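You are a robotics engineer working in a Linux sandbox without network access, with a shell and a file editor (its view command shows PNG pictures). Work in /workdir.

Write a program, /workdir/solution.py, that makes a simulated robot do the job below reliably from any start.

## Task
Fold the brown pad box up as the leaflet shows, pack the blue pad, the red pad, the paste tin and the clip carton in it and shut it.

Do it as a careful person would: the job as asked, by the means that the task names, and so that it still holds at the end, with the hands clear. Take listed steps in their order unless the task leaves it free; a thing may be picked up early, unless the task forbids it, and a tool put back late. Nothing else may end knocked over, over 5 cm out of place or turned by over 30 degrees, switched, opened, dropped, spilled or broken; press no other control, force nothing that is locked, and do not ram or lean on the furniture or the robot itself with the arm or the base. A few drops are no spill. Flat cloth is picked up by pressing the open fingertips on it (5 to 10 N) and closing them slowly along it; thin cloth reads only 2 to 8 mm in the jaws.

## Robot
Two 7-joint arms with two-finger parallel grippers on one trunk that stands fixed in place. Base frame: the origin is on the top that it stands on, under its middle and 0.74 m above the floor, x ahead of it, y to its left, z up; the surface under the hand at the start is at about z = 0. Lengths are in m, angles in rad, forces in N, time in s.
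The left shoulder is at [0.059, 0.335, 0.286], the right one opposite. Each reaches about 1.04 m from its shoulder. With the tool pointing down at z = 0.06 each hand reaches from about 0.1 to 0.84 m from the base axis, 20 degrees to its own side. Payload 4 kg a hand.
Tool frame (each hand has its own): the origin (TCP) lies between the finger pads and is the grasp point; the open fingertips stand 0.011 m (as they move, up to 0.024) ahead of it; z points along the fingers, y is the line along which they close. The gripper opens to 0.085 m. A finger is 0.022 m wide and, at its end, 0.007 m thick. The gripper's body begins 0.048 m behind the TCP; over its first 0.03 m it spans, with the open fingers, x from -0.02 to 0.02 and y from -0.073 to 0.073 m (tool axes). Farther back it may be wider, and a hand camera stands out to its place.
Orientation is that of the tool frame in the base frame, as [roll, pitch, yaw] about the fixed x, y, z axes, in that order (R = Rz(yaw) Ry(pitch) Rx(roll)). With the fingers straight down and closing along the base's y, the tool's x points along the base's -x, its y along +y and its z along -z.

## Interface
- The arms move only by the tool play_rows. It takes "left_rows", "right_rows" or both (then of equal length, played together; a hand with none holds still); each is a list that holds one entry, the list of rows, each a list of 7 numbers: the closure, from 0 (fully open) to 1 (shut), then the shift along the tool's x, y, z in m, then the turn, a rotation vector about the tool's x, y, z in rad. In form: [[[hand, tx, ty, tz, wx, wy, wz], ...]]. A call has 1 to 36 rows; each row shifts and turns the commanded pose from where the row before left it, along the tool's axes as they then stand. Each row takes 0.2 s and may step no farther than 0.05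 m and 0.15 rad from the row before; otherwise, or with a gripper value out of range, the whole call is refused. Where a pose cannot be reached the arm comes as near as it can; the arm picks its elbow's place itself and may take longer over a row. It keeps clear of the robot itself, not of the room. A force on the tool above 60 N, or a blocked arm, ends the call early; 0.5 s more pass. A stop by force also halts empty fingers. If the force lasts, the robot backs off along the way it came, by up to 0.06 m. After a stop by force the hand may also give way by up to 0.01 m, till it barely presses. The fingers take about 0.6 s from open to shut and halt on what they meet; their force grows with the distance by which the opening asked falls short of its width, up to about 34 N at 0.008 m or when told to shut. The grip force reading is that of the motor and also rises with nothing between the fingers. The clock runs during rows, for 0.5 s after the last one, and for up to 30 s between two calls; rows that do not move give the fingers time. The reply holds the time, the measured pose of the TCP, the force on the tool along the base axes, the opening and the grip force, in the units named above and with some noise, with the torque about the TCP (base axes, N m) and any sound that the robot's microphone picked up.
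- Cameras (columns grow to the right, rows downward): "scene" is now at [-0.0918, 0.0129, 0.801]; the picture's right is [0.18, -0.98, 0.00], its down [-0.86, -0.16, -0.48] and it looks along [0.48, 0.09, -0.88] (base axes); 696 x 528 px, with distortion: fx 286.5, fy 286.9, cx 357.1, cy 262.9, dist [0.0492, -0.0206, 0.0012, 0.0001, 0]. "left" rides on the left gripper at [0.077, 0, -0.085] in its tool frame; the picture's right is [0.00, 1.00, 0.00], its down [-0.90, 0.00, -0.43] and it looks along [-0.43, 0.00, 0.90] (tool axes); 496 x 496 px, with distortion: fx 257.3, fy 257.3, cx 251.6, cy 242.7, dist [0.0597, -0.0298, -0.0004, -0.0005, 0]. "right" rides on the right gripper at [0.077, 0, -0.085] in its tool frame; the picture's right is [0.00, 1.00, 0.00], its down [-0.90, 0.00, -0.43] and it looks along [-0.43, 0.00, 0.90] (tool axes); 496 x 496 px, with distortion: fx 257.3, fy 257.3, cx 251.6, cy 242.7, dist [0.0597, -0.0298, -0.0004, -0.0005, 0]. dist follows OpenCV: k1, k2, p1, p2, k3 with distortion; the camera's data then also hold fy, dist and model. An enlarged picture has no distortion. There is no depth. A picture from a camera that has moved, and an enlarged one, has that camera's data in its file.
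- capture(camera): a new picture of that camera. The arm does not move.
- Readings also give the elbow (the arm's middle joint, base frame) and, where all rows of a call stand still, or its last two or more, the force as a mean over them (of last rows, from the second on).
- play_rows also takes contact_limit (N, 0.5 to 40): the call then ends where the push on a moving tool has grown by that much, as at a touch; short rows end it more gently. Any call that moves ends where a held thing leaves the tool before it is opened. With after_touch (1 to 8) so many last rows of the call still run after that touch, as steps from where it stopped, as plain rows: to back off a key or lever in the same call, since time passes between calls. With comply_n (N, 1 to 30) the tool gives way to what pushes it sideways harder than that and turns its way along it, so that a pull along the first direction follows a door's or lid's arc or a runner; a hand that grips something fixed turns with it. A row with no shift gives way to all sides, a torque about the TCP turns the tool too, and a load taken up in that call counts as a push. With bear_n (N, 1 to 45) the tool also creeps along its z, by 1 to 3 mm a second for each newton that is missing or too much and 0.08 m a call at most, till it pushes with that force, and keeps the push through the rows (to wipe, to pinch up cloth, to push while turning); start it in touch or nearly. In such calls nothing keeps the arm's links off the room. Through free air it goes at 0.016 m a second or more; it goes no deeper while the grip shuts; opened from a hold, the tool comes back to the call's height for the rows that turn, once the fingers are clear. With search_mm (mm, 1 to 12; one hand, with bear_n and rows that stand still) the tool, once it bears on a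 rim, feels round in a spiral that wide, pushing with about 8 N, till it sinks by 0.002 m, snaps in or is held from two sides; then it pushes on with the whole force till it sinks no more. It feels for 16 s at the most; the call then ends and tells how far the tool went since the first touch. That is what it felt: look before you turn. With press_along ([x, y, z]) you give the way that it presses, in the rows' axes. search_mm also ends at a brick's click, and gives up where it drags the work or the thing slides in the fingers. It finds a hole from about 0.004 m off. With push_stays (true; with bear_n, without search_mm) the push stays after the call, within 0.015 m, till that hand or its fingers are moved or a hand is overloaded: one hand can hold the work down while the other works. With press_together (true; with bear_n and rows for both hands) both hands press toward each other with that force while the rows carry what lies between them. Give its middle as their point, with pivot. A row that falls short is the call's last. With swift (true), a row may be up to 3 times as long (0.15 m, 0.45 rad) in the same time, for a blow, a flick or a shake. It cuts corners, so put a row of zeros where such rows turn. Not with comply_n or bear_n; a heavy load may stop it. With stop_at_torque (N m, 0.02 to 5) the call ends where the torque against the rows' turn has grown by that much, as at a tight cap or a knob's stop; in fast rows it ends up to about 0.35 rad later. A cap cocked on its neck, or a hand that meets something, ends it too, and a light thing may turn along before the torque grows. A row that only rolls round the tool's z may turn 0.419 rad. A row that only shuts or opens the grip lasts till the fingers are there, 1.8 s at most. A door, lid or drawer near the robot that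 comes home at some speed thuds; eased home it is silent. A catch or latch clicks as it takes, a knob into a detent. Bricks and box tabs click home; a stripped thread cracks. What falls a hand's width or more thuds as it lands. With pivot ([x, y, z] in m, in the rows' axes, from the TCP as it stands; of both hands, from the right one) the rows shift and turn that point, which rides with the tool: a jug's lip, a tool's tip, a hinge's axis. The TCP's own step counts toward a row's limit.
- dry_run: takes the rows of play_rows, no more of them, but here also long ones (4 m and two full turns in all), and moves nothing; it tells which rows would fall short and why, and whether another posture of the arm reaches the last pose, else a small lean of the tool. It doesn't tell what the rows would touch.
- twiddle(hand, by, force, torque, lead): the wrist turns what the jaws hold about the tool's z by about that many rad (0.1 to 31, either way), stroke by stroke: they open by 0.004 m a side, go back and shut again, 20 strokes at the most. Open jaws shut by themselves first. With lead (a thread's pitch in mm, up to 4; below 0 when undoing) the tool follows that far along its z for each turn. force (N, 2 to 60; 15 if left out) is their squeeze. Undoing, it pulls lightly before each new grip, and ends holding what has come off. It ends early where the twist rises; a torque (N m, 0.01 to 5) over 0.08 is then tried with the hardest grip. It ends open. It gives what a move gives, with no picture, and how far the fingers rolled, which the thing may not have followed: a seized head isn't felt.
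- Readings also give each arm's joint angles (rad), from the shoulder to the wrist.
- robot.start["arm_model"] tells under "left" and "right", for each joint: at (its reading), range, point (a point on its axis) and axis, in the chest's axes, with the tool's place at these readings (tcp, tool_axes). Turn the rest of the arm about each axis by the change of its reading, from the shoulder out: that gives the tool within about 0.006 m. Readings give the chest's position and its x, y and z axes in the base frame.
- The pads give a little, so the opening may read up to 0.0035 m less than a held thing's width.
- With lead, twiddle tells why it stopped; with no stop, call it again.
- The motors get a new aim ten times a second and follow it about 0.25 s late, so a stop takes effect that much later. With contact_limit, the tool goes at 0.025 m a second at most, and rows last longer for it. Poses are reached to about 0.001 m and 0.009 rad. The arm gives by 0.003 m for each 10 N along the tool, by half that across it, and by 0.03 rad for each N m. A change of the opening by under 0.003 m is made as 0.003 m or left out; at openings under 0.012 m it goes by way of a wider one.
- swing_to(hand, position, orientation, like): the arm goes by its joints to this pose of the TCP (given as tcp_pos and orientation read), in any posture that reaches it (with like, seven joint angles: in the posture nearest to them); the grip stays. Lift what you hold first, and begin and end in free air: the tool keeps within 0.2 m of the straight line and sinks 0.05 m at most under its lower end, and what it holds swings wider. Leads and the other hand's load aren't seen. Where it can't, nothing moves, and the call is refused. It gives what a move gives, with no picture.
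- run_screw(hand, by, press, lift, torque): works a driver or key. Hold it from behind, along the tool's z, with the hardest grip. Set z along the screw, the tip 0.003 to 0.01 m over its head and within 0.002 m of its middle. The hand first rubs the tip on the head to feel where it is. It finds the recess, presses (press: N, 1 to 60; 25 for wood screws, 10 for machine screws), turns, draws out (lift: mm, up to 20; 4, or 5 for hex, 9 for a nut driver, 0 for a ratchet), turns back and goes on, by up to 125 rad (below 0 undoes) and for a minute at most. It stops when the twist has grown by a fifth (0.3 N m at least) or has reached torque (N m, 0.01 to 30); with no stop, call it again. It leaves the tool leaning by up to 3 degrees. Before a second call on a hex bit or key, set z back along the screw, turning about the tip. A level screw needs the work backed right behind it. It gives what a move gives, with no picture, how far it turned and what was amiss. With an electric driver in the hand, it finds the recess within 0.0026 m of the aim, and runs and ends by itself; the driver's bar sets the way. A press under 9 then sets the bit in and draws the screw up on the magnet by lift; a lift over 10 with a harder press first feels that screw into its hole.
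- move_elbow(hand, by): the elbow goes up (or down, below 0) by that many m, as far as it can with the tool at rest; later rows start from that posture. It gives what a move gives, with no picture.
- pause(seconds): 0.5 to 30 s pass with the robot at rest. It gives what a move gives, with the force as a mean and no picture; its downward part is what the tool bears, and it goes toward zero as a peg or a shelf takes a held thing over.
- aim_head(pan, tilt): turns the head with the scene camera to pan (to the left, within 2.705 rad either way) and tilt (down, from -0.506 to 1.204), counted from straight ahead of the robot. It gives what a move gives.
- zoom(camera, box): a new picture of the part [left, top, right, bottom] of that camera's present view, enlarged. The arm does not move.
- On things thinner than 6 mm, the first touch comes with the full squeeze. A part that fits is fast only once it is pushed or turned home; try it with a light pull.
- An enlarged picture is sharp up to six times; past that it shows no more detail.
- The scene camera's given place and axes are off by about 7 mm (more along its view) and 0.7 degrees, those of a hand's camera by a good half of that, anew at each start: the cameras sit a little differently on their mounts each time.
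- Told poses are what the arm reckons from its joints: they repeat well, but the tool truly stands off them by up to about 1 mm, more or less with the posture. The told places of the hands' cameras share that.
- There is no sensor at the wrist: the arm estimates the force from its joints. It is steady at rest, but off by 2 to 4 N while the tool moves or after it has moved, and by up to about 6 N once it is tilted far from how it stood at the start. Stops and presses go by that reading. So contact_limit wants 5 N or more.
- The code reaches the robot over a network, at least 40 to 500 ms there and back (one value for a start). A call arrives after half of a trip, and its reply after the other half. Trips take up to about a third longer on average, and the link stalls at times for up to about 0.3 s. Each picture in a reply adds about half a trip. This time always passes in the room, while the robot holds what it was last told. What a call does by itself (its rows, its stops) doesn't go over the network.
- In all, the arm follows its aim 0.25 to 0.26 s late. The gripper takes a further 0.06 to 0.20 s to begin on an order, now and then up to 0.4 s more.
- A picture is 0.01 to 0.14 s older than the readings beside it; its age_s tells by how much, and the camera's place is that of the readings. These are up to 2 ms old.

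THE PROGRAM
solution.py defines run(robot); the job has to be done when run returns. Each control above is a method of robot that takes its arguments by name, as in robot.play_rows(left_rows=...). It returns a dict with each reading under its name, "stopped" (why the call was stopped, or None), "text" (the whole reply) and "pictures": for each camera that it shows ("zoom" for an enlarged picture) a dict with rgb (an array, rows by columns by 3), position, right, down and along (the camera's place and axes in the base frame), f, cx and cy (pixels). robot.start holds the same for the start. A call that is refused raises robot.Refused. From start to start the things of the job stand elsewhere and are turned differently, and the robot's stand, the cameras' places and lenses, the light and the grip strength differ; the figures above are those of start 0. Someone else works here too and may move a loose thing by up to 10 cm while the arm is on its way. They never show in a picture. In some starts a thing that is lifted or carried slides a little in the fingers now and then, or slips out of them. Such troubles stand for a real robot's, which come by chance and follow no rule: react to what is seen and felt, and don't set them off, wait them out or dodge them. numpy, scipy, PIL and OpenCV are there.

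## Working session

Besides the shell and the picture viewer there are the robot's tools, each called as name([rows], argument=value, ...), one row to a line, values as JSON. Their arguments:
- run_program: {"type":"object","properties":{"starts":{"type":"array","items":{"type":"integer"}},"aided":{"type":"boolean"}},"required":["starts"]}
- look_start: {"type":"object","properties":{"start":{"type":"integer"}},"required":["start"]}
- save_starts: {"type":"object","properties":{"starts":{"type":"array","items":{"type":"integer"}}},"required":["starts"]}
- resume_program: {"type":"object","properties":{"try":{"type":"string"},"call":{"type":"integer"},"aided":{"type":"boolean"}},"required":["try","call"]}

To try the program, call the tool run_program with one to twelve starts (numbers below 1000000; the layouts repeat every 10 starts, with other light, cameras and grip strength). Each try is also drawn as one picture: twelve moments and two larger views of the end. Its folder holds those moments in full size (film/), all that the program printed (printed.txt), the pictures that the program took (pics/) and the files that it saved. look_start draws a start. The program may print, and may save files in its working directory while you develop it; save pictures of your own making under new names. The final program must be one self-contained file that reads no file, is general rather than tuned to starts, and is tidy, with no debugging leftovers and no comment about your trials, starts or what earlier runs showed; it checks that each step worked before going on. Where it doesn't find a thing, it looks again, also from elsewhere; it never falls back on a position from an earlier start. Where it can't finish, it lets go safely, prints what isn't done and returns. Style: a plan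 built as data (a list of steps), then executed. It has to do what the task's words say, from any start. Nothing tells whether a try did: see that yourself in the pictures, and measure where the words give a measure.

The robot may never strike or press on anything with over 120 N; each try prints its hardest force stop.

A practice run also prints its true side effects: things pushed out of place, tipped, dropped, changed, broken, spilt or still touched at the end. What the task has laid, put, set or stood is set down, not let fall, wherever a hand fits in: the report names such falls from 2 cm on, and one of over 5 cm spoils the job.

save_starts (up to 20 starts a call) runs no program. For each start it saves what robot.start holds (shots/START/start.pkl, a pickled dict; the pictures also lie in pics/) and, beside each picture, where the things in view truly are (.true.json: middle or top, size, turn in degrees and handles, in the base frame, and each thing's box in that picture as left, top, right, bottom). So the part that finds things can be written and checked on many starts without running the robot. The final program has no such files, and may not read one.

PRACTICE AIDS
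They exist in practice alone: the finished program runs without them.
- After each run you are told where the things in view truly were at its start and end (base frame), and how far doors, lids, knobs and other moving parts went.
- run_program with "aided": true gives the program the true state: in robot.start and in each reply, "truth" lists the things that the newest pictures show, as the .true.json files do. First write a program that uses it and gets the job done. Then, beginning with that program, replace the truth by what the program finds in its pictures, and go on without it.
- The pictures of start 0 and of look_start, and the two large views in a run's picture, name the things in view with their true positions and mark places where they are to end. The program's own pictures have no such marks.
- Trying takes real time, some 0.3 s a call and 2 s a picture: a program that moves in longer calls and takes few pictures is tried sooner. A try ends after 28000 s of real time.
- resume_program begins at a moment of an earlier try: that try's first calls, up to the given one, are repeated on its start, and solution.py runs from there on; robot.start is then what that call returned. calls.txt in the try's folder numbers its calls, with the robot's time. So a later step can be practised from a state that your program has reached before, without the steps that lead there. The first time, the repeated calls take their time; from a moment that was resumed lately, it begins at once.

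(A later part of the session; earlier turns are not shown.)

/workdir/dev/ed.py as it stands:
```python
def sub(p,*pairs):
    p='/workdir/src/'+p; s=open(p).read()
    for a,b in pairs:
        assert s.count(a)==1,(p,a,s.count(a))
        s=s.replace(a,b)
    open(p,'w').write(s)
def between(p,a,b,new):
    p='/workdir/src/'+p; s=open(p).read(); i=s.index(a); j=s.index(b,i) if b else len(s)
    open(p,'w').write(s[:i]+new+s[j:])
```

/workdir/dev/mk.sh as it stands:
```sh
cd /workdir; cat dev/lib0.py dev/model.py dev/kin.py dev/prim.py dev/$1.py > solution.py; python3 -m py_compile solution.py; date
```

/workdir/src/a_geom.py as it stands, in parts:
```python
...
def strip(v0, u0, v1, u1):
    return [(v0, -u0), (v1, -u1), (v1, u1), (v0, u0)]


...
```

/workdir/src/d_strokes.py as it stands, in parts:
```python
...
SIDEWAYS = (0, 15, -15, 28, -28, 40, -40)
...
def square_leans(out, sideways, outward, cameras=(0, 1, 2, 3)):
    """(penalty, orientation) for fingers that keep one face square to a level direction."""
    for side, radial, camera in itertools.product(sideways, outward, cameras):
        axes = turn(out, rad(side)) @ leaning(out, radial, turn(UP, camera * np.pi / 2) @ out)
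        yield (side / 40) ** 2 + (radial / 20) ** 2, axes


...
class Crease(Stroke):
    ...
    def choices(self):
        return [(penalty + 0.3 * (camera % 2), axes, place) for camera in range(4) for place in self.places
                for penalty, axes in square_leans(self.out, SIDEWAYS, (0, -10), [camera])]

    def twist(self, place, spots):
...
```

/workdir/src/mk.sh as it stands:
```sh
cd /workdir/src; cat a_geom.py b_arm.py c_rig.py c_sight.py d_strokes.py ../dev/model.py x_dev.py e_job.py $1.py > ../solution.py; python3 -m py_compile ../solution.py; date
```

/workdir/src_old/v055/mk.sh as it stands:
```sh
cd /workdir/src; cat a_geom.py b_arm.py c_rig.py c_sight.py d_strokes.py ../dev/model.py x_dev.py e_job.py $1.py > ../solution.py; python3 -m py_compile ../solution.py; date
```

```bash
cd /workdir; cat > dev/again.py <<'EOF'
import glob,re,sys,collections
n=collections.Counter()
for f in sorted(glob.glob('/workdir/runs/*/printed.txt')):
    r=f.split('/')[3]
    if int(r[:3])<int(sys.argv[1]): continue
    k=None; team=rest=why=''
    for l in open(f,errors='ignore'):
        if l.startswith('== '): k=int(l.split()[1]); n[k]+=1; why=''
        if re.match(r'\s+(left|right) z\[',l): team=re.sub(r'\s+',' ',l.split(' c')[0]); why=''
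        if l.startswith('  the '): why=l.strip()[:40]
        if l.startswith('  REST'): rest=l[8:].split('|')[0].strip()
        if 'AGAIN' in l and k is not None: print(r,k,team,'|',rest[-50:],'|',why)
print(dict(n))
EOF
python3 dev/again.py 58 | sort -k2,2n -s | cut -c1-190; cd dev; python3 - <<'EOF'
from ed import *
sub('d_strokes.py', ('''        return [(penalty + 0.3 * (camera % 2), axes, place) for camera in range(4) for place in self.places
                for penalty, axes in square_leans(self.out, SIDEWAYS, (0, -10), [camera])]
''','''        """Fingers that lean over the flap hold its edge less well."""
        return [(penalty + 0.3 * (camera % 2) - lean / 7, axes, place)
                for camera, lean, place in itertools.product(range(4), (0, -7), self.places)
                for penalty, axes in square_leans(self.out, SIDEWAYS, (lean,), [camera])]
'''))
EOF
sh ../src/mk.sh m8
```

```text
058_start38 0  right z[-0.46 0.17 -0.87] x[0.1 1. 0.2] -0.04 |  | the right hand was stopped
075_start145 0  right z[-0.46 0.17 -0.87] x[0.1 1. 0.2] -0.04 |  | the left side slipped off the fingertip
075_start145 0  right z[-0.46 0.17 -0.87] x[0.1 1. 0.2] -0.04 |  | the left side slipped off the fingertip
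060_start45 2  left z[ 0.17 -0. -0.98] x[0. 1. 0.] None | F-1 I1 lS89 rS87 lfe9 rfe-33 lbe-37 rbe-33 | the left hand was stopped
060_start45 2  left z[ 0.17 -0. -0.98] x[0. 1. 0.] None | F-1 I1 lS89 rS87 lfe15 rfe-33 lbe-37 rbe-33 | the left hand was stopped
058_start38 5  right z[ 0. 0. -1.] x[-0. -1. 0.] None | lS79 rS87 lfe75 rfe75 lbe83 rbe-28 | 
065_start100 6  right z[ 0. 0.26 -0.97] x[1. 0. 0.] -0.03 | R6 I46 lS81 rS79 lfe80 rfe74 lbe83 rbe81 | 
065_start100 6  right z[ 0. 0.26 -0.97] x[-0. -1. -0.3] -0.03 | R6 I50 lS81 rS79 lfe80 rfe74 lbe83 rbe81 | 
065_start100 6  right z[ 0. 0.26 -0.97] x[-0. -1. -0.3] -0.03 | R6 I52 lS81 rS79 lfe80 rfe74 lbe82 rbe81 | 
065_start100 6  right z[ 0. 0.26 -0.97] x[0. 1. 0.3] -0.03 | R6 I54 lS81 rS79 lfe80 rfe74 lbe82 rbe81 | 
065_start100 6  right z[ 0. 0.26 -0.97] x[0. 1. 0.3] -0.03 | R6 I55 lS81 rS79 lfe80 rfe74 lbe82 rbe81 | 
066_start100 8  right z[ 0. 0. -1.] x[0. 1. 0.] 0 | F49 R7 I72 lS84 rS84 lfe82 rfe82 lbe81 rbe81 | 
058_start38 12  right z[ 0.42 0.13 -0.9 ] x[-0.9 0.1 -0.4] 1 | T47 | 
062_start44 12  right z[ 0.57 -0.11 -0.81] x[0.8 0.1 0.6] -1 | T46 | 
068_start109 12  right z[ 0.57 -0.11 -0.81] x[0.8 0.1 0.6] -1 | T45 | 
068_start122 12  right z[ 0.57 -0.11 -0.81] x[0.8 0.1 0.6] -1 | B10 L-2 T46 | 
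058_start34 17  left z[ 0.17 0. -0.98] x[-1. 0. -0.2] 0 | B77 L50 T-18 | 
058_start38 17  left z[ 0.17 -0.25 -0.95] x[-1. -0. -0.2] -0.025 | B87 L90 T88 | 
058_start38 17  left z[ 0.17 0. -0.98] x[-1. 0. -0.2] 0 | B87 L93 T87 | 
058_start38 17  left z[ 0.17 0. -0.98] x[-1. 0. -0.2] 0.025 | B87 L93 T87 | 
058_start47 17  right z[ 0. 0. -1.] x[-1. 0. 0.] 0 | B87 L94 T86 | 
058_start47 17  right z[ 0. 0. -1.] x[-1. 0. 0.] 0 | B87 L94 T86 | 
059_start34 17  left z[ 0.17 0. -0.98] x[-1. 0. -0.2] 0 | B16 | the box has moved
059_start34 17  left z[ 0.17 0. -0.98] x[-1. 0. -0.2] 0 | B37 L51 T1 | the lid does not stand ready to be tucke
059_start34 17  left z[ 0.17 0. -0.98] x[-1. 0. -0.2] 0 | B80 L57 T1 | the lid does not stand ready to be tucke
060_start34 17  left z[ 0.17 0. -0.98] x[-1. 0. -0.2] 0 | B28 L70 T38 | 
060_start34 17  left z[ 0.17 0. -0.98] x[-1. 0. -0.2] 0 | B25 L71 T37 | 
060_start34 17  left z[ 0.17 0.25 -0.95] x[-1. 0. -0.2] 0 | B33 L103 T36 | the lid does not stand ready to be tucke
060_start34 17  left z[ 0.17 0. -0.98] x[-1. 0. -0.2] 0 | B33 L106 T41 | the lid does not stand ready to be tucke
060_start34 17  left z[ 0.17 0.25 -0.95] x[-1. 0. -0.2] 0 | B33 L106 T41 | the lid does not stand ready to be tucke
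060_start43 17  right z[ 0.17 0. -0.98] x[-1. 0. -0.2] 0 | B52 L70 T46 | the right hand was stopped
060_start43 17  right z[ 0. 0. -1.] x[-1. 0. 0.] 0.025 | B54 L68 T46 | the right hand was stopped
060_start43 17  right z[ 0.17 0.25 -0.95] x[-1. 0. -0.2] 0 | B53 L64 T46 | the right hand was stopped
060_start43 17  right z[ 0.17 0.25 -0.95] x[ 1. -0. 0.2] 0 | B27 L40 T45 | the right hand was stopped
060_start43 17  right z[ 0.17 0.25 -0.95] x[ 1. -0. 0.2] 0 | B48 L91 T45 | the lid does not stand ready to be tucke
060_start52 17  left z[ 0. 0. -1.] x[-1. 0. 0.] 0 | B17 L87 T48 | 
075_start148 17  right z[ 0.17 -0.25 -0.95] x[1. 0. 0.2] 0 | B52 L48 T65 | 
{0: 37, 1: 37, 2: 37, 3: 37, 4: 37, 5: 37, 6: 38, 7: 38, 8: 38, 9: 36, 10: 36, 11: 36, 12: 36, 13: 36, 14: 36, 15: 36, 16: 34, 17: 36}
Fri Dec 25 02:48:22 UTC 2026
```

run_program(starts=[152,153,155,156,158], aided=true)

```text
start 152: the program ran to its end; ended at 1457 s after 794 calls; force stops 1, the hardest at 79 N; side effects: none; picture: runs/078_start152/film.png
truly, at the start (base frame, m): brown pad box middle [0.294, -0.037, 0.002], turned 79.0 degrees; blue pad middle [0.418, 0.28, 0.021], turned 90.0 degrees; brown pad box inside top [0.293, -0.037, 0.003], turned 79.0 degrees; red pad middle [0.341, 0.283, 0.021], turned 85.0 degrees; paste tin middle [0.261, 0.285, 0.023], turned 96.0 degrees; clip carton middle [0.186, 0.288, 0.023], turned 92.0 degrees; brown pad box front wall middle [0.379, -0.053, 0.002], turned to -0.0 degrees (shut 90.0, open 0.0); brown pad box wall top middle [0.403, -0.058, 0.002], turned to -0.0 degrees (shut 90.0, open 0.0); brown pad box inner wall middle [0.427, -0.062, 0.002], turned to -0.0 degrees (shut 90.0, open 0.0); brown pad box right front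 ear middle [0.407, 0.085, 0.002], turned to -0.0 degrees (shut 90.0, open 0.0); brown pad box right side middle [0.32, 0.101, 0.002], turned to 0.0 degrees (shut 90.0, open 0.0); brown pad box back wall middle [0.21, -0.021, 0.002], turned to -0.0 degrees (shut 90.0, open 0.0); brown pad box right back ear middle [0.237, 0.117, 0.002], turned to 0.0 degrees (shut 90.0, open 0.0); brown pad box left front ear middle [0.355, -0.191, 0.002], turned to -0.0 degrees (shut 90.0, open 0.0); brown pad box left side middle [0.268, -0.175, 0.002], turned to 0.0 degrees (shut 90.0, open 0.0); brown pad box lid middle [0.131, -0.006, 0.002], turned to -0.0 degrees (shut 90.0, open 0.0)
truly, at the end (base frame, m): brown pad box middle [0.373, -0.198, 0.002], turned 44.0 degrees; blue pad middle [0.31, -0.213, 0.012], turned 43.0 degrees; brown pad box inside top [0.372, -0.197, 0.003], turned 44.0 degrees; red pad middle [0.389, -0.139, 0.012], turned 44.0 degrees; paste tin middle [0.429, -0.178, 0.014], turned 95.0 degrees; clip carton middle [0.361, -0.237, 0.014], turned 44.0 degrees; brown pad box wall top middle [0.415, -0.242, 0.045], turned to 82.5 degrees (shut 90.0, open 0.0); brown pad box front wall middle [0.417, -0.245, 0.023], turned to 89.4 degrees (shut 90.0, open 0.0); brown pad box inner wall middle [0.413, -0.24, 0.024], turned to 96.4 degrees (shut 90.0, open 0.0); brown pad box left front ear middle [0.348, -0.306, 0.023], turned to 89.5 degrees (shut 90.0, open 0.0); brown pad box back wall middle [0.314, -0.136, 0.005], turned to 10.5 degrees (shut 90.0, open 0.0); brown pad box right back ear middle [0.398, -0.087, 0.023], turned to 84.4 degrees (shut 90.0, open 0.0); brown pad box right front ear middle [0.482, -0.179, 0.023], turned to 89.5 degrees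 (shut 90.0, open 0.0); brown pad box right side middle [0.459, -0.116, 0.023], turned to 89.9 degrees (shut 90.0, open 0.0); brown pad box left back ear middle [0.261, -0.218, 0.023], turned to 83.6 degrees (shut 90.0, open 0.0); brown pad box lid middle [0.269, -0.088, 0.047], turned to 29.7 degrees (shut 90.0, open 0.0)
truly, parts that move: brown pad box front wall turns from 90 (shut) to 0 (open) degrees: -0 at the start, -0.1 to 92.5 on the way, 89.4 at the end; brown pad box wall top turns from 90 (shut) to 0 (open) degrees: -0 at the start, -0.1 to 124.3 on the way, 82.5 at the end; brown pad box inner wall turns from 90 (shut) to 0 (open) degrees: -0 at the start, -7.4 to 108.3 on the way, 96.4 at the end; brown pad box right front ear turns from 90 (shut) to 0 (open) degrees: -0 at the start, -74 to 145.9 on the way, 89.5 at the end; brown pad box right side turns from 90 (shut) to 0 (open) degrees: 0 at the start, 0 to 159.7 on the way, 89.9 at the end; brown pad box back wall turns from 90 (shut) to 0 (open) degrees: -0 at the start, -0.2 to 90.7 on the way, 10.5 at the end; brown pad box right back ear turns from 90 (shut) to 0 (open) degrees: 0 at the start, -74 to 163.2 on the way, 84.4 at the end; brown pad box left front ear turns from 90 (shut) to 0 (open) degrees: -0 at the start, -59.6 to 148.3 on the way, 89.5 at the end
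g [ 0 -1 -1] F [2 2 1] w0 | 0.373 -0.198 -46 #782 1442s
  tuck1781 B10 L30 T-9 | lag [ 0  0 -1] F [3 1 0] w0 | 0.373 -0.198 -46 #783 1444s
  tuck1781 B10 L30 T-9 | lag [1 0 0] F [2 1 0] w0 | 0.373 -0.198 -46 #784 1444s
  tuck1784 B10 L30 T-9 | lag [-1  0  0] F [ 0  0 -2] w0 | 0.373 -0.198 -46 #786 1448s
  tuck1787 B10 L30 T-9 | lag [-1  0  0] F [ 0 -1 -1] w0 | 0.373 -0.198 -46 #788 1451s
  tuck1788 B10 L30 T-9 | lag [0 1 0] F [-1 -1  0] w0 | 0.373 -0.198 -46 #789 1453s
   SEE 0.68 err [ 0.8 -0.9 -0.3] moved 0.002 | [7, 36, -20, 100, 96] 306 #794
  REST    B10 L30 T-9 | lag [-1  0 -1] F [0 0 0] w0 | 0.373 -0.198 -46 #794 1455s
   AGAIN
Traceback (most recent call last):
  File "solution.py", line 2710, in do
    (self.fold if isinstance(step, Stroke) else self.pack)(step)
    ~~~~~~~~~~~~~~~~~~~~~~~~~~~~~~~~~~~~~~~~~~~~~~~~~~~~~~^^^^^^
  File "solution.py", line 2651, in fold
    raise Failed("the card does not stay as it should")
<run_path>.Failed: the card does not stay as it should
---------------------------------------------------------------------------------------------------------------------------------------------------------------------------------------------------------------------------------------------------------------------------------------------------------------------------------------------------------------------------------------------------------------------------------------------------------------------------------------------------------------------------------------------------------------------------------------------------------------------------------------------------------------------------------------------------------------------------------------------------------------------------------------------------------------------------------------------------------------------------------------------------------------------------------------------------------------------------------------------------------------------------------------------------------------------------------------------------------------------------------------------------------------------------------------------------------------------------------------------------------------------------------------------------------------------------------------------------------------------------------------------------------------------------------------------------------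---------------------------------------------------------------------------------------------------

start 153: the program ran to its end; ended at 1528 s after 930 calls; force stops 1, the hardest at 60 N; side effects: pad box lid is still touched; picture: runs/078_start153/film.png
truly, at the start (base frame, m): brown pad box middle [0.077, -0.127, 0.002], turned 51.0 degrees; blue pad middle [0.344, -0.049, 0.021], turned 51.0 degrees; brown pad box inside top [0.075, -0.126, 0.003], turned 51.0 degrees; red pad middle [0.286, 0.001, 0.021], turned 46.0 degrees; paste tin middle [0.226, 0.053, 0.023], turned 57.0 degrees; clip carton middle [0.169, 0.102, 0.023], turned 53.0 degrees; pad kit board middle [0.256, 0.027, 0.006], turned 49.0 degrees; brown pad box right front ear middle [0.233, -0.073, 0.002], turned to -0.0 degrees (shut 90.0, open 0.0); brown pad box right side middle [0.165, -0.018, 0.002], turned to 0.0 degrees (shut 90.0, open 0.0); brown pad box inner wall middle [0.182, -0.212, 0.002], turned to -0.0 degrees (shut 90.0, open 0.0)
truly, at the end (base frame, m): brown pad box middle [-0.137, -0.232, 0.002], turned 86.0 degrees; blue pad middle [-0.172, -0.282, 0.012], turned 85.0 degrees; brown pad box inside top [-0.138, -0.232, 0.003], turned 86.0 degrees; red pad middle [-0.165, -0.177, 0.012], turned 86.0 degrees; paste tin middle [-0.114, -0.178, 0.014], turned 52.0 degrees; clip carton middle [-0.116, -0.268, 0.014], turned 86.0 degrees; brown pad box lid middle [-0.17, -0.229, 0.083], turned to 63.7 degrees (shut 90.0, open 0.0); brown pad box lid flap middle [-0.11, -0.234, 0.126], turned to 33.5 degrees (shut 90.0, open 0.0); brown pad box back wall middle [-0.207, -0.227, 0.022], turned to 73.5 degrees (shut 90.0, open 0.0);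 brown pad box wall top middle [-0.076, -0.236, 0.045], turned to 81.4 degrees (shut 90.0, open 0.0); brown pad box left lid wing middle [-0.165, -0.344, 0.073], turned to 91.8 degrees (shut 90.0, open 0.0); brown pad box right lid wing middle [-0.149, -0.117, 0.073], turned to 93.1 degrees (shut 90.0, open 0.0); brown pad box inner wall middle [-0.08, -0.236, 0.025], turned to 97.6 degrees (shut 90.0, open 0.0); brown pad box left back ear middle [-0.205, -0.322, 0.023], turned to 88.0 degrees (shut 90.0, open 0.0); brown pad box front wall middle [-0.073, -0.236, 0.023], turned to 89.4 degrees (shut 90.0, open 0.0); brown pad box right back ear middle [-0.191, -0.133, 0.023], turned to 88.2 degrees (shut 90.0, open 0.0)
truly, parts that move: brown pad box right front ear turns from 90 (shut) to 0 (open) degrees: -0 at the start, -73.7 to 150.4 on the way, 89.5 at the end; brown pad box right side turns from 90 (shut) to 0 (open) degrees: 0 at the start, -0.1 to 159.6 on the way, 89.3 at the end; brown pad box inner wall turns from 90 (shut) to 0 (open) degrees: -0 at the start, -5.9 to 108.9 on the way, 97.6 at the end; brown pad box wall top turns from 90 (shut) to 0 (open) degrees: -0 at the start, -0 to 116.3 on the way, 81.4 at the end; brown pad box front wall turns from 90 (shut) to 0 (open) degrees: -0 at the start, -0 to 93.6 on the way, 89.4 at the end; brown pad box left front ear turns from 90 (shut) to 0 (open) degrees: -0 at the start, -72.5 to 143.4 on the way, 89.5 at the end; brown pad box left side turns from 90 (shut) to 0 (open) degrees: 0 at the start, 0 to 159.2 on the way, 88.6 at the end; brown pad box back wall turns from 90 (shut) to 0 (open) degrees: -0 at the start, -0.2 to 90.6 on the way, 73.5 at the end
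 lag [65  2 45] F [-2 -4  2] w0 | -0.137 -0.232 -4 #920 1518s
  tuck1784 B85 L76 T34 | lag [0 0 1] F [2 2 4] w0 | -0.137 -0.232 -4 #922 1521s
  tuck1787 B87 L88 T34 | lag [1 0 4] F [ 5  0 11] w0 | -0.137 -0.232 -4 #924 1524s
  tuck1788 B87 L75 T34 | lag [-1  0  1] F [0 0 1] w0 | -0.137 -0.232 -4 #925 1526s
    >> left hand out of reach, approached as far as the arm can: row 2 (row 2: the arm would meet the other arm; short by 0.012 m and 0.0 rad)
   SEE 0.76 err [-0.7 -0.2 -0.4] moved 0.019 | [74, 64, 33, 92, 94] 407 | [74, 63, 33, 93, 94] 406 #930
  REST    B74 L64 T34 | lag [0 0 1] F [1 2 2] w0 | -0.137 -0.232 -4 #930 1528s
   AGAIN
Traceback (most recent call last):
  File "solution.py", line 2710, in do
    (self.fold if isinstance(step, Stroke) else self.pack)(step)
    ~~~~~~~~~~~~~~~~~~~~~~~~~~~~~~~~~~~~~~~~~~~~~~~~~~~~~~^^^^^^
  File "solution.py", line 2651, in fold
    raise Failed("the card does not stay as it should")
<run_path>.Failed: the card does not stay as it should
---------------------------------------------------------------------------------------------------------------------------------------------------------------------------------------------------------------------------------------------------------------------------------------------------------------------------------------------------------------------------------------------------------------------------------------------------------------------------------------------------------------------------------------------------------------------------------------------------------------------------------------------------------------------------------------------------------------------------------------------------------------------------------------------------------------------------------------------------------------------------------------------------------------------------------------------------------------------------------------------------------------------------------------------------------------------------------------------------------------------------------------------------------------------------------------------------------------------------------------------------------------------------------------------------------------------------------------------------------------------------------------------------------------------------------------------------------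---------------------------------------------------------------------------------------------------

start 155: the program ran to its end; ended at 1338 s after 858 calls; force stops 0; side effects: pad box lid is still touched; picture: runs/078_start155/film.png
truly, at the start (base frame, m): brown pad box middle [0.047, -0.164, 0.002], turned 45.0 degrees; blue pad middle [0.316, -0.062, 0.021], turned 41.0 degrees; brown pad box inside top [0.046, -0.163, 0.003], turned 45.0 degrees; red pad middle [0.268, -0.002, 0.021], turned 36.0 degrees; paste tin middle [0.218, 0.059, 0.023], turned 47.0 degrees; clip carton middle [0.171, 0.118, 0.023], turned 43.0 degrees; pad kit board middle [0.243, 0.028, 0.006], turned 39.0 degrees; brown pad box right front ear middle [0.209, -0.127, 0.002], turned to -0.0 degrees (shut 90.0, open 0.0); brown pad box right side middle [0.147, -0.065, 0.002], turned to 0.0 degrees (shut 90.0, open 0.0); brown pad box right back ear middle [0.087, -0.005, 0.002], turned to 0.0 degrees (shut 90.0, open 0.0); brown pad box inner wall middle [0.143, -0.26, 0.002], turned to -0.0 degrees (shut 90.0, open 0.0); brown pad box wall top middle [0.125, -0.243, 0.002], turned to -0.0 degrees (shut 90.0, open 0.0); brown pad box front wall middle [0.108, -0.225, 0.002], turned to -0.0 degrees (shut 90.0, open 0.0); brown pad box right lid wing middle [0.021, 0.048, 0.002], turned to 0.0 degrees (shut 90.0, open 0.0)
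truly, at the end (base frame, m): brown pad box middle [-0.14, -0.218, 0.002], turned 67.0 degrees; blue pad middle [-0.19, -0.258, 0.012], turned 67.0 degrees; red pad middle [-0.147, -0.157, 0.012], turned 67.0 degrees; paste tin middle [-0.094, -0.178, 0.014], turned 24.0 degrees; clip carton middle [-0.13, -0.26, 0.014], turned 67.0 degrees; brown pad box lid middle [-0.167, -0.207, 0.082], turned to 63.6 degrees (shut 90.0, open 0.0); brown pad box lid flap middle [-0.11, -0.231, 0.121], turned to 37.2 degrees (shut 90.0, open 0.0); brown pad box wall top middle [-0.083, -0.242, 0.045], turned to 81.1 degrees (shut 90.0, open 0.0); brown pad box front wall middle [-0.08, -0.244, 0.023], turned to 89.4 degrees (shut 90.0, open 0.0); brown pad box inner wall middle [-0.087, -0.241, 0.025], turned to 97.8 degrees (shut 90.0, open 0.0); brown pad box right front ear middle [-0.047, -0.158, 0.023], turned to 89.5 degrees (shut 90.0, open 0.0); brown pad box back wall middle [-0.203, -0.191, 0.023], turned to 76.0 degrees (shut 90.0, open 0.0); brown pad box right lid wing middle [-0.111, -0.108, 0.071], turned to 94.7 degrees (shut 90.0, open 0.0); brown pad box right back ear middle [-0.158, -0.107, 0.023], turned to 88.4 degrees (shut 90.0, open 0.0); brown pad box left lid wing middle [-0.2, -0.316, 0.071], turned to 91.5 degrees (shut 90.0, open 0.0); brown pad box right side middle [-0.092, -0.109, 0.023], turned to 89.1 degrees (shut 90.0, open 0.0)
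truly, parts that move: brown pad box right front ear turns from 90 (shut) to 0 (open) degrees: -0 at the start, -76.3 to 145.5 on the way, 89.5 at the end; brown pad box right side turns from 90 (shut) to 0 (open) degrees: 0 at the start, 0 to 160.3 on the way, 89.1 at the end; brown pad box right back ear turns from 90 (shut) to 0 (open) degrees: 0 at the start, -76.3 to 162.9 on the way, 88.4 at the end; brown pad box inner wall turns from 90 (shut) to 0 (open) degrees: -0 at the start, -3.7 to 109.1 on the way, 97.8 at the end; brown pad box wall top turns from 90 (shut) to 0 (open) degrees: -0 at the start, -0 to 114.6 on the way, 81.1 at the end; brown pad box front wall turns from 90 (shut) to 0 (open) degrees: -0 at the start, -0 to 93 on the way, 89.4 at the end; brown pad box right lid wing turns from 90 (shut) to 0 (open) degrees: 0 at the start, 0 to 172 on the way, 94.7 at the end; brown pad box back wall turns from 90 (shut) to 0 (open) degrees: -0 at the start, -0.2 to 90.6 on the way, 76 at the end
1] w0 | -0.140 -0.218 -24 #852 1334s
  tuck1788 B87 L79 T37 | lag [0 0 0] F [-1  1 -2] w0 | -0.140 -0.218 -24 #853 1335s
    >> left hand out of reach, approached as far as the arm can: row 2 (row 2: the arm would meet the other arm; short by 0.009 m and 0.0 rad)
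   SEE 0.69 err [-1.1 -1.4  0.3] moved 0.021 | [77, 63, 36, 85, 85] 195 | [77, 63, 32, 90, 94] 194 #858
  REST    B76 L64 T37 | lag [0 0 0] F [-1 -2 -2] w0 | -0.140 -0.218 -24 #858 1337s
   AGAIN
  costs []
  costs []
  costs []
  costs []
places 2.4891189129556217 5 301 0s [0.]
   from 0 [-0.15 -0.2   0.  ]
  costs []
  costs []
  costs []
  costs []
places 2.754353299513967 6 301 0s [0.]
   from 0 [-0.2   -0.15  30.002]
  costs []
  costs []
  costs []
  costs []
Traceback (most recent call last):
  File "solution.py", line 2637, in fold
    hands = self.approach(stroke, tried)
  File "solution.py", line 2630, in approach
    raise Failed("the arms find no way to the box")
<run_path>.Failed: the arms find no way to the box
------------------------------------------------------------------------------------------------------------------------------------------------------------------------------------------------------------------------------------------------------------------------------------------------------------------------------------------------------------------------------------------------------------------------------------------------------------------------------------------------------------------------------------------------------------------------------------------------------------------------------------------------------------------------------------------------------------------------------------------------------------------------------------------------------------------------------------------------------------------------------------------------------------------------------------------------------------------------------------------------------------------------------------------------------------------------------------------------------------------------------------------------------------------------------------------------------------------------------------------------------------------------------------------------------------------------------------------------------------------------------------------------------------------------------------------------------------------------------------------------------------------------------------------------------------

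start 156: the program ran to its end; ended at 1362 s after 747 calls; force stops 0; side effects: pad box lid is still touched; picture: runs/078_start156/film.png
truly, at the start (base frame, m): brown pad box middle [0.272, -0.043, 0.002], turned 106.0 degrees; blue pad middle [0.43, 0.229, 0.021], turned 88.0 degrees; brown pad box inside top [0.271, -0.043, 0.003], turned 106.0 degrees; red pad middle [0.353, 0.234, 0.021], turned 83.0 degrees; paste tin middle [0.274, 0.239, 0.023], turned 94.0 degrees; clip carton middle [0.199, 0.243, 0.023], turned 90.0 degrees; brown pad box wall top middle [0.379, -0.012, 0.002], turned to -0.0 degrees (shut 90.0, open 0.0); brown pad box front wall middle [0.355, -0.019, 0.002], turned to -0.0 degrees (shut 90.0, open 0.0); brown pad box inner wall middle [0.402, -0.005, 0.002], turned to -0.0 degrees (shut 90.0, open 0.0); pad kit board middle [0.314, 0.236, 0.006], turned 86.0 degrees; brown pad box right front ear middle [0.317, 0.117, 0.002], turned to -0.0 degrees (shut 90.0, open 0.0); brown pad box left front ear middle [0.396, -0.153, 0.002], turned to -0.0 degrees (shut 90.0, open 0.0); brown pad box right side middle [0.233, 0.092, 0.002], turned to 0.0 degrees (shut 90.0, open 0.0); brown pad box left side middle [0.311, -0.178, 0.002], turned to 0.0 degrees (shut 90.0, open 0.0); brown pad box back wall middle [0.19, -0.067, 0.002], turned to -0.0 degrees (shut 90.0, open 0.0); brown pad box right back ear middle [0.151, 0.068, 0.002], turned to 0.0 degrees (shut 90.0, open 0.0)
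truly, at the end (base frame, m): brown pad box middle [0.398, -0.226, 0.002], turned 41.0 degrees; blue pad middle [0.335, -0.238, 0.012], turned 41.0 degrees; brown pad box inside top [0.397, -0.225, 0.003], turned 41.0 degrees; red pad middle [0.418, -0.166, 0.012], turned 40.0 degrees; paste tin middle [0.45, -0.203, 0.014], turned 90.0 degrees; clip carton middle [0.386, -0.265, 0.014], turned 41.0 degrees; brown pad box lid middle [0.37, -0.194, 0.092], turned to 49.7 degrees (shut 90.0, open 0.0); brown pad box lid flap middle [0.403, -0.232, 0.136], turned to 72.0 degrees (shut 90.0, open 0.0); brown pad box wall top middle [0.438, -0.272, 0.045], turned to 83.4 degrees (shut 90.0, open 0.0); brown pad box inner wall middle [0.435, -0.269, 0.024], turned to 95.6 degrees (shut 90.0, open 0.0); brown pad box front wall middle [0.44, -0.275, 0.023], turned to 89.3 degrees (shut 90.0, open 0.0); brown pad box back wall middle [0.352, -0.173, 0.022], turned to 74.4 degrees (shut 90.0, open 0.0); brown pad box right lid wing middle [0.465, -0.131, 0.085], turned to 97.5 degrees (shut 90.0, open 0.0); brown pad box right back ear middle [0.429, -0.118, 0.023], turned to 88.4 degrees (shut 90.0, open 0.0); brown pad box left lid wing middle [0.295, -0.279, 0.085], turned to 97.3 degrees (shut 90.0, open 0.0); brown pad box left front ear middle [0.368, -0.332, 0.023], turned to 89.5 degrees (shut 90.0, open 0.0)
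truly, parts that move: brown pad box wall top turns from 90 (shut) to 0 (open) degrees: -0 at the start, -0.1 to 123.3 on the way, 83.4 at the end; brown pad box front wall turns from 90 (shut) to 0 (open) degrees: -0 at the start, -0.1 to 92.4 on the way, 89.3 at the end; brown pad box inner wall turns from 90 (shut) to 0 (open) degrees: -0 at the start, -6.9 to 107.5 on the way, 95.6 at the end; brown pad box right front ear turns from 90 (shut) to 0 (open) degrees: -0 at the start, -72.9 to 153.6 on the way, 89.5 at the end; brown pad box left front ear turns from 90 (shut) to 0 (open) degrees: -0 at the start, -61.4 to 147.2 on the way, 89.5 at the end; brown pad box right side turns from 90 (shut) to 0 (open) degrees: 0 at the start, 0 to 159.5 on the way, 89.6 at the end; brown pad box left side turns from 90 (shut) to 0 (open) degrees: 0 at the start, 0 to 157.5 on the way, 89.5 at the end; brown pad box back wall turns from 90 (shut) to 0 (open) degrees: -0 at the start, -0.2 to 90.6 on the way, 74.4 at the end
0.379 -0.203 -46 #735 1348s
  tuck1781 B89 L44 T94 | lag [-1  0  1] F [0 1 1] w0 | 0.381 -0.204 -46 #736 1349s
  tuck1781 B89 L43 T90 | lag [0 0 1] F [0 1 2] w0 | 0.381 -0.204 -46 #737 1350s
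  tuck1784 B87 L46 T128 | lag [ 1  1 13] F [-8  0 21] w0 | 0.398 -0.226 -49 #739 1353s
  tuck1787 B88 L56 T86 | lag [ 3  1 19] F [-6  0 27] w0 | 0.398 -0.226 -49 #741 1356s
  tuck1788 B86 L58 T86 | lag [1 1 7] F [-2  0 10] w0 | 0.398 -0.226 -49 #742 1358s
   SEE 0.76 err [-0.4  0.2 -0.2] moved 0.047 | [76, 46, 86, 103, 98] 268 | [75, 49, 74, 99, 99] 296 #747
  REST    B74 L50 T72 | lag [0 0 0] F [ 2 -1  0] w0 | 0.398 -0.226 -49 #747 1360s
   AGAIN
Traceback (most recent call last):
  File "solution.py", line 2710, in do
    (self.fold if isinstance(step, Stroke) else self.pack)(step)
    ~~~~~~~~~~~~~~~~~~~~~~~~~~~~~~~~~~~~~~~~~~~~~~~~~~~~~~^^^^^^
  File "solution.py", line 2651, in fold
    raise Failed("the card does not stay as it should")
<run_path>.Failed: the card does not stay as it should
------------------------------------------------------------------------------------------------------------------------------------------------------------------------------------------------------------------------------------------------------------------------------------------------------------------------------------------------------------------------------------------------------------------------------------------------------------------------------------------------------------------------------------------------------------------------------------------------------------------------------------------------------------------------------------------------------------------------------------------------------------------------------------------------------------------------------------------------------------------------------------------------------------------------------------------------------------------------------------------------------------------------------------------------------------------------------------------------------------------------------------------------------------------------------------------------------------------------------------------------------------------------------------------------------------------------------------------------------------------------------------------------------------------------------------------------------------------------------------------------------------------------------------------------------------

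start 158: the program ran to its end; ended at 1508 s after 1030 calls; force stops 0; side effects: none; picture: runs/078_start158/film.png
truly, at the start (base frame, m): brown pad box middle [0.072, -0.135, 0.002], turned 48.0 degrees; blue pad middle [0.359, -0.025, 0.021], turned 52.0 degrees; brown pad box inside top [0.071, -0.134, 0.003], turned 48.0 degrees; red pad middle [0.3, 0.024, 0.021], turned 47.0 degrees; paste tin middle [0.239, 0.075, 0.023], turned 58.0 degrees; clip carton middle [0.181, 0.123, 0.023], turned 54.0 degrees; pad kit board middle [0.27, 0.05, 0.006], turned 50.0 degrees; brown pad box inner wall middle [0.172, -0.226, 0.002], turned to -0.0 degrees (shut 90.0, open 0.0); brown pad box wall top middle [0.154, -0.209, 0.002], turned to -0.0 degrees (shut 90.0, open 0.0); brown pad box right front ear middle [0.232, -0.09, 0.002], turned to -0.0 degrees (shut 90.0, open 0.0); brown pad box front wall middle [0.136, -0.193, 0.002], turned to -0.0 degrees (shut 90.0, open 0.0); brown pad box right side middle [0.167, -0.031, 0.002], turned to 0.0 degrees (shut 90.0, open 0.0)
truly, at the end (base frame, m): brown pad box middle [-0.125, -0.146, 0.002], turned 133.0 degrees; blue pad middle [-0.107, -0.205, 0.012], turned -47.0 degrees; brown pad box inside top [-0.126, -0.147, 0.003], turned 133.0 degrees; red pad middle [-0.182, -0.129, 0.012], turned 133.0 degrees; paste tin middle [-0.144, -0.086, 0.014], turned 56.0 degrees; clip carton middle [-0.084, -0.158, 0.014], turned -47.0 degrees; pad kit board middle [0.27, 0.05, 0.006], turned 50.0 degrees; brown pad box wall top middle [-0.08, -0.105, 0.045], turned to 80.9 degrees (shut 90.0, open 0.0); brown pad box front wall middle [-0.078, -0.102, 0.023], turned to 89.4 degrees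 (shut 90.0, open 0.0); brown pad box inner wall middle [-0.083, -0.107, 0.025], turned to 98.0 degrees (shut 90.0, open 0.0); brown pad box right front ear middle [-0.143, -0.037, 0.024], turned to 89.5 degrees (shut 90.0, open 0.0); brown pad box left side middle [-0.043, -0.234, 0.023], turned to 88.6 degrees (shut 90.0, open 0.0); brown pad box right side middle [-0.206, -0.059, 0.023], turned to 88.6 degrees (shut 90.0, open 0.0)
truly, parts that move: brown pad box inner wall turns from 90 (shut) to 0 (open) degrees: -0 at the start, -6.6 to 108.6 on the way, 98 at the end; brown pad box wall top turns from 90 (shut) to 0 (open) degrees: -0 at the start, -0 to 122.4 on the way, 80.9 at the end; brown pad box right front ear turns from 90 (shut) to 0 (open) degrees: -0 at the start, -43.9 to 146.1 on the way, 89.5 at the end; brown pad box front wall turns from 90 (shut) to 0 (open) degrees: -0 at the start, -0.1 to 94.4 on the way, 89.4 at the end; brown pad box right side turns from 90 (shut) to 0 (open) degrees: 0 at the start, 0 to 151.7 on the way, 88.6 at the end; brown pad box right back ear turns from 90 (shut) to 0 (open) degrees: 0 at the start, -48.1 to 162.4 on the way, 82.2 at the end; brown pad box back wall turns from 90 (shut) to 0 (open) degrees: -0 at the start, -0.2 to 90.6 on the way, 16 at the end; brown pad box right lid wing turns from 90 (shut) to 0 (open) degrees: 0 at the start, 0 to 172 on the way, 94.3 at the end
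 lag [-24  -1   0] F [2 2 0] w0 | -0.125 -0.146 43 #1010 1462s
  tuck1781 B16 L27 T-10 | lag [-24  -1  -1] F [2 2 1] w0 | -0.125 -0.146 43 #1011 1463s
  tuck1781 B16 L27 T-10 | lag [-24   0   0] F [2 3 0] w0 | -0.125 -0.146 43 #1012 1464s
  tuck1781 B16 L27 T-10 | lag [-24  -1  -1] F [0 2 0] w0 | -0.125 -0.146 43 #1013 1464s
  tuck1784 B16 L27 T-10 | lag [0 0 0] F [ 0  2 -2] w0 | -0.125 -0.146 43 #1015 1467s
  tuck1787 B16 L27 T-10 | lag [0 0 0] F [-1  0 -1] w0 | -0.125 -0.146 43 #1017 1470s
  tuck1788 B16 L27 T-10 | lag [ 0 -1  0] F [ 0  1 -2] w0 | -0.125 -0.146 43 #1018 1471s
   SEE 0.72 err [-1.4 -0.4  0.5] moved 0.002 | [92, 88, 87, 90, 88] 249 | [92, 88, 87, 87, 112] 276 | [93, 87, 72, 87, 109] 279 | [92, 88, 87, 87, 112] 272 | [92, 88, 70, 87, 110] 274 #1023
  REST    B16 L27 T-10 | lag [0 0 0] F [-1  0 -2] w0 | -0.125 -0.146 43 #1023 1473s
  END     F89 R81 I98 B16 L27 T-10 lS89 rS89 lfe90 rfe90 lbe82 rbe82 lW94 rW96 | lag [0 0 0] F [ 0  2 -3] w0 | -0.125 -0.146 43 #1030 1508s
---------------------------------------------------------------------------------------------------------------------------------------------------------------------------------------------------------------------------------------------------------------------------------------------------------------------------------------------------------------------------------------------------------------------------------------------------------------------------------------------------------------------------------------------------------------------------------------------------------------------------------------------------------------------------------------------------------------------------------------------------------------------------------------------------------------------------------------------------------------------------------------------------------------------------------------------------------------------------------------------------------------------------------------------------------------------------------------------------------------------------------------------------------------------------------------------------------------------------------------------------------------------------------------------------------------------------------------------------------------------------------------------------------------------------------------------------------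---------------------------------------------------------------------------------------------------
```

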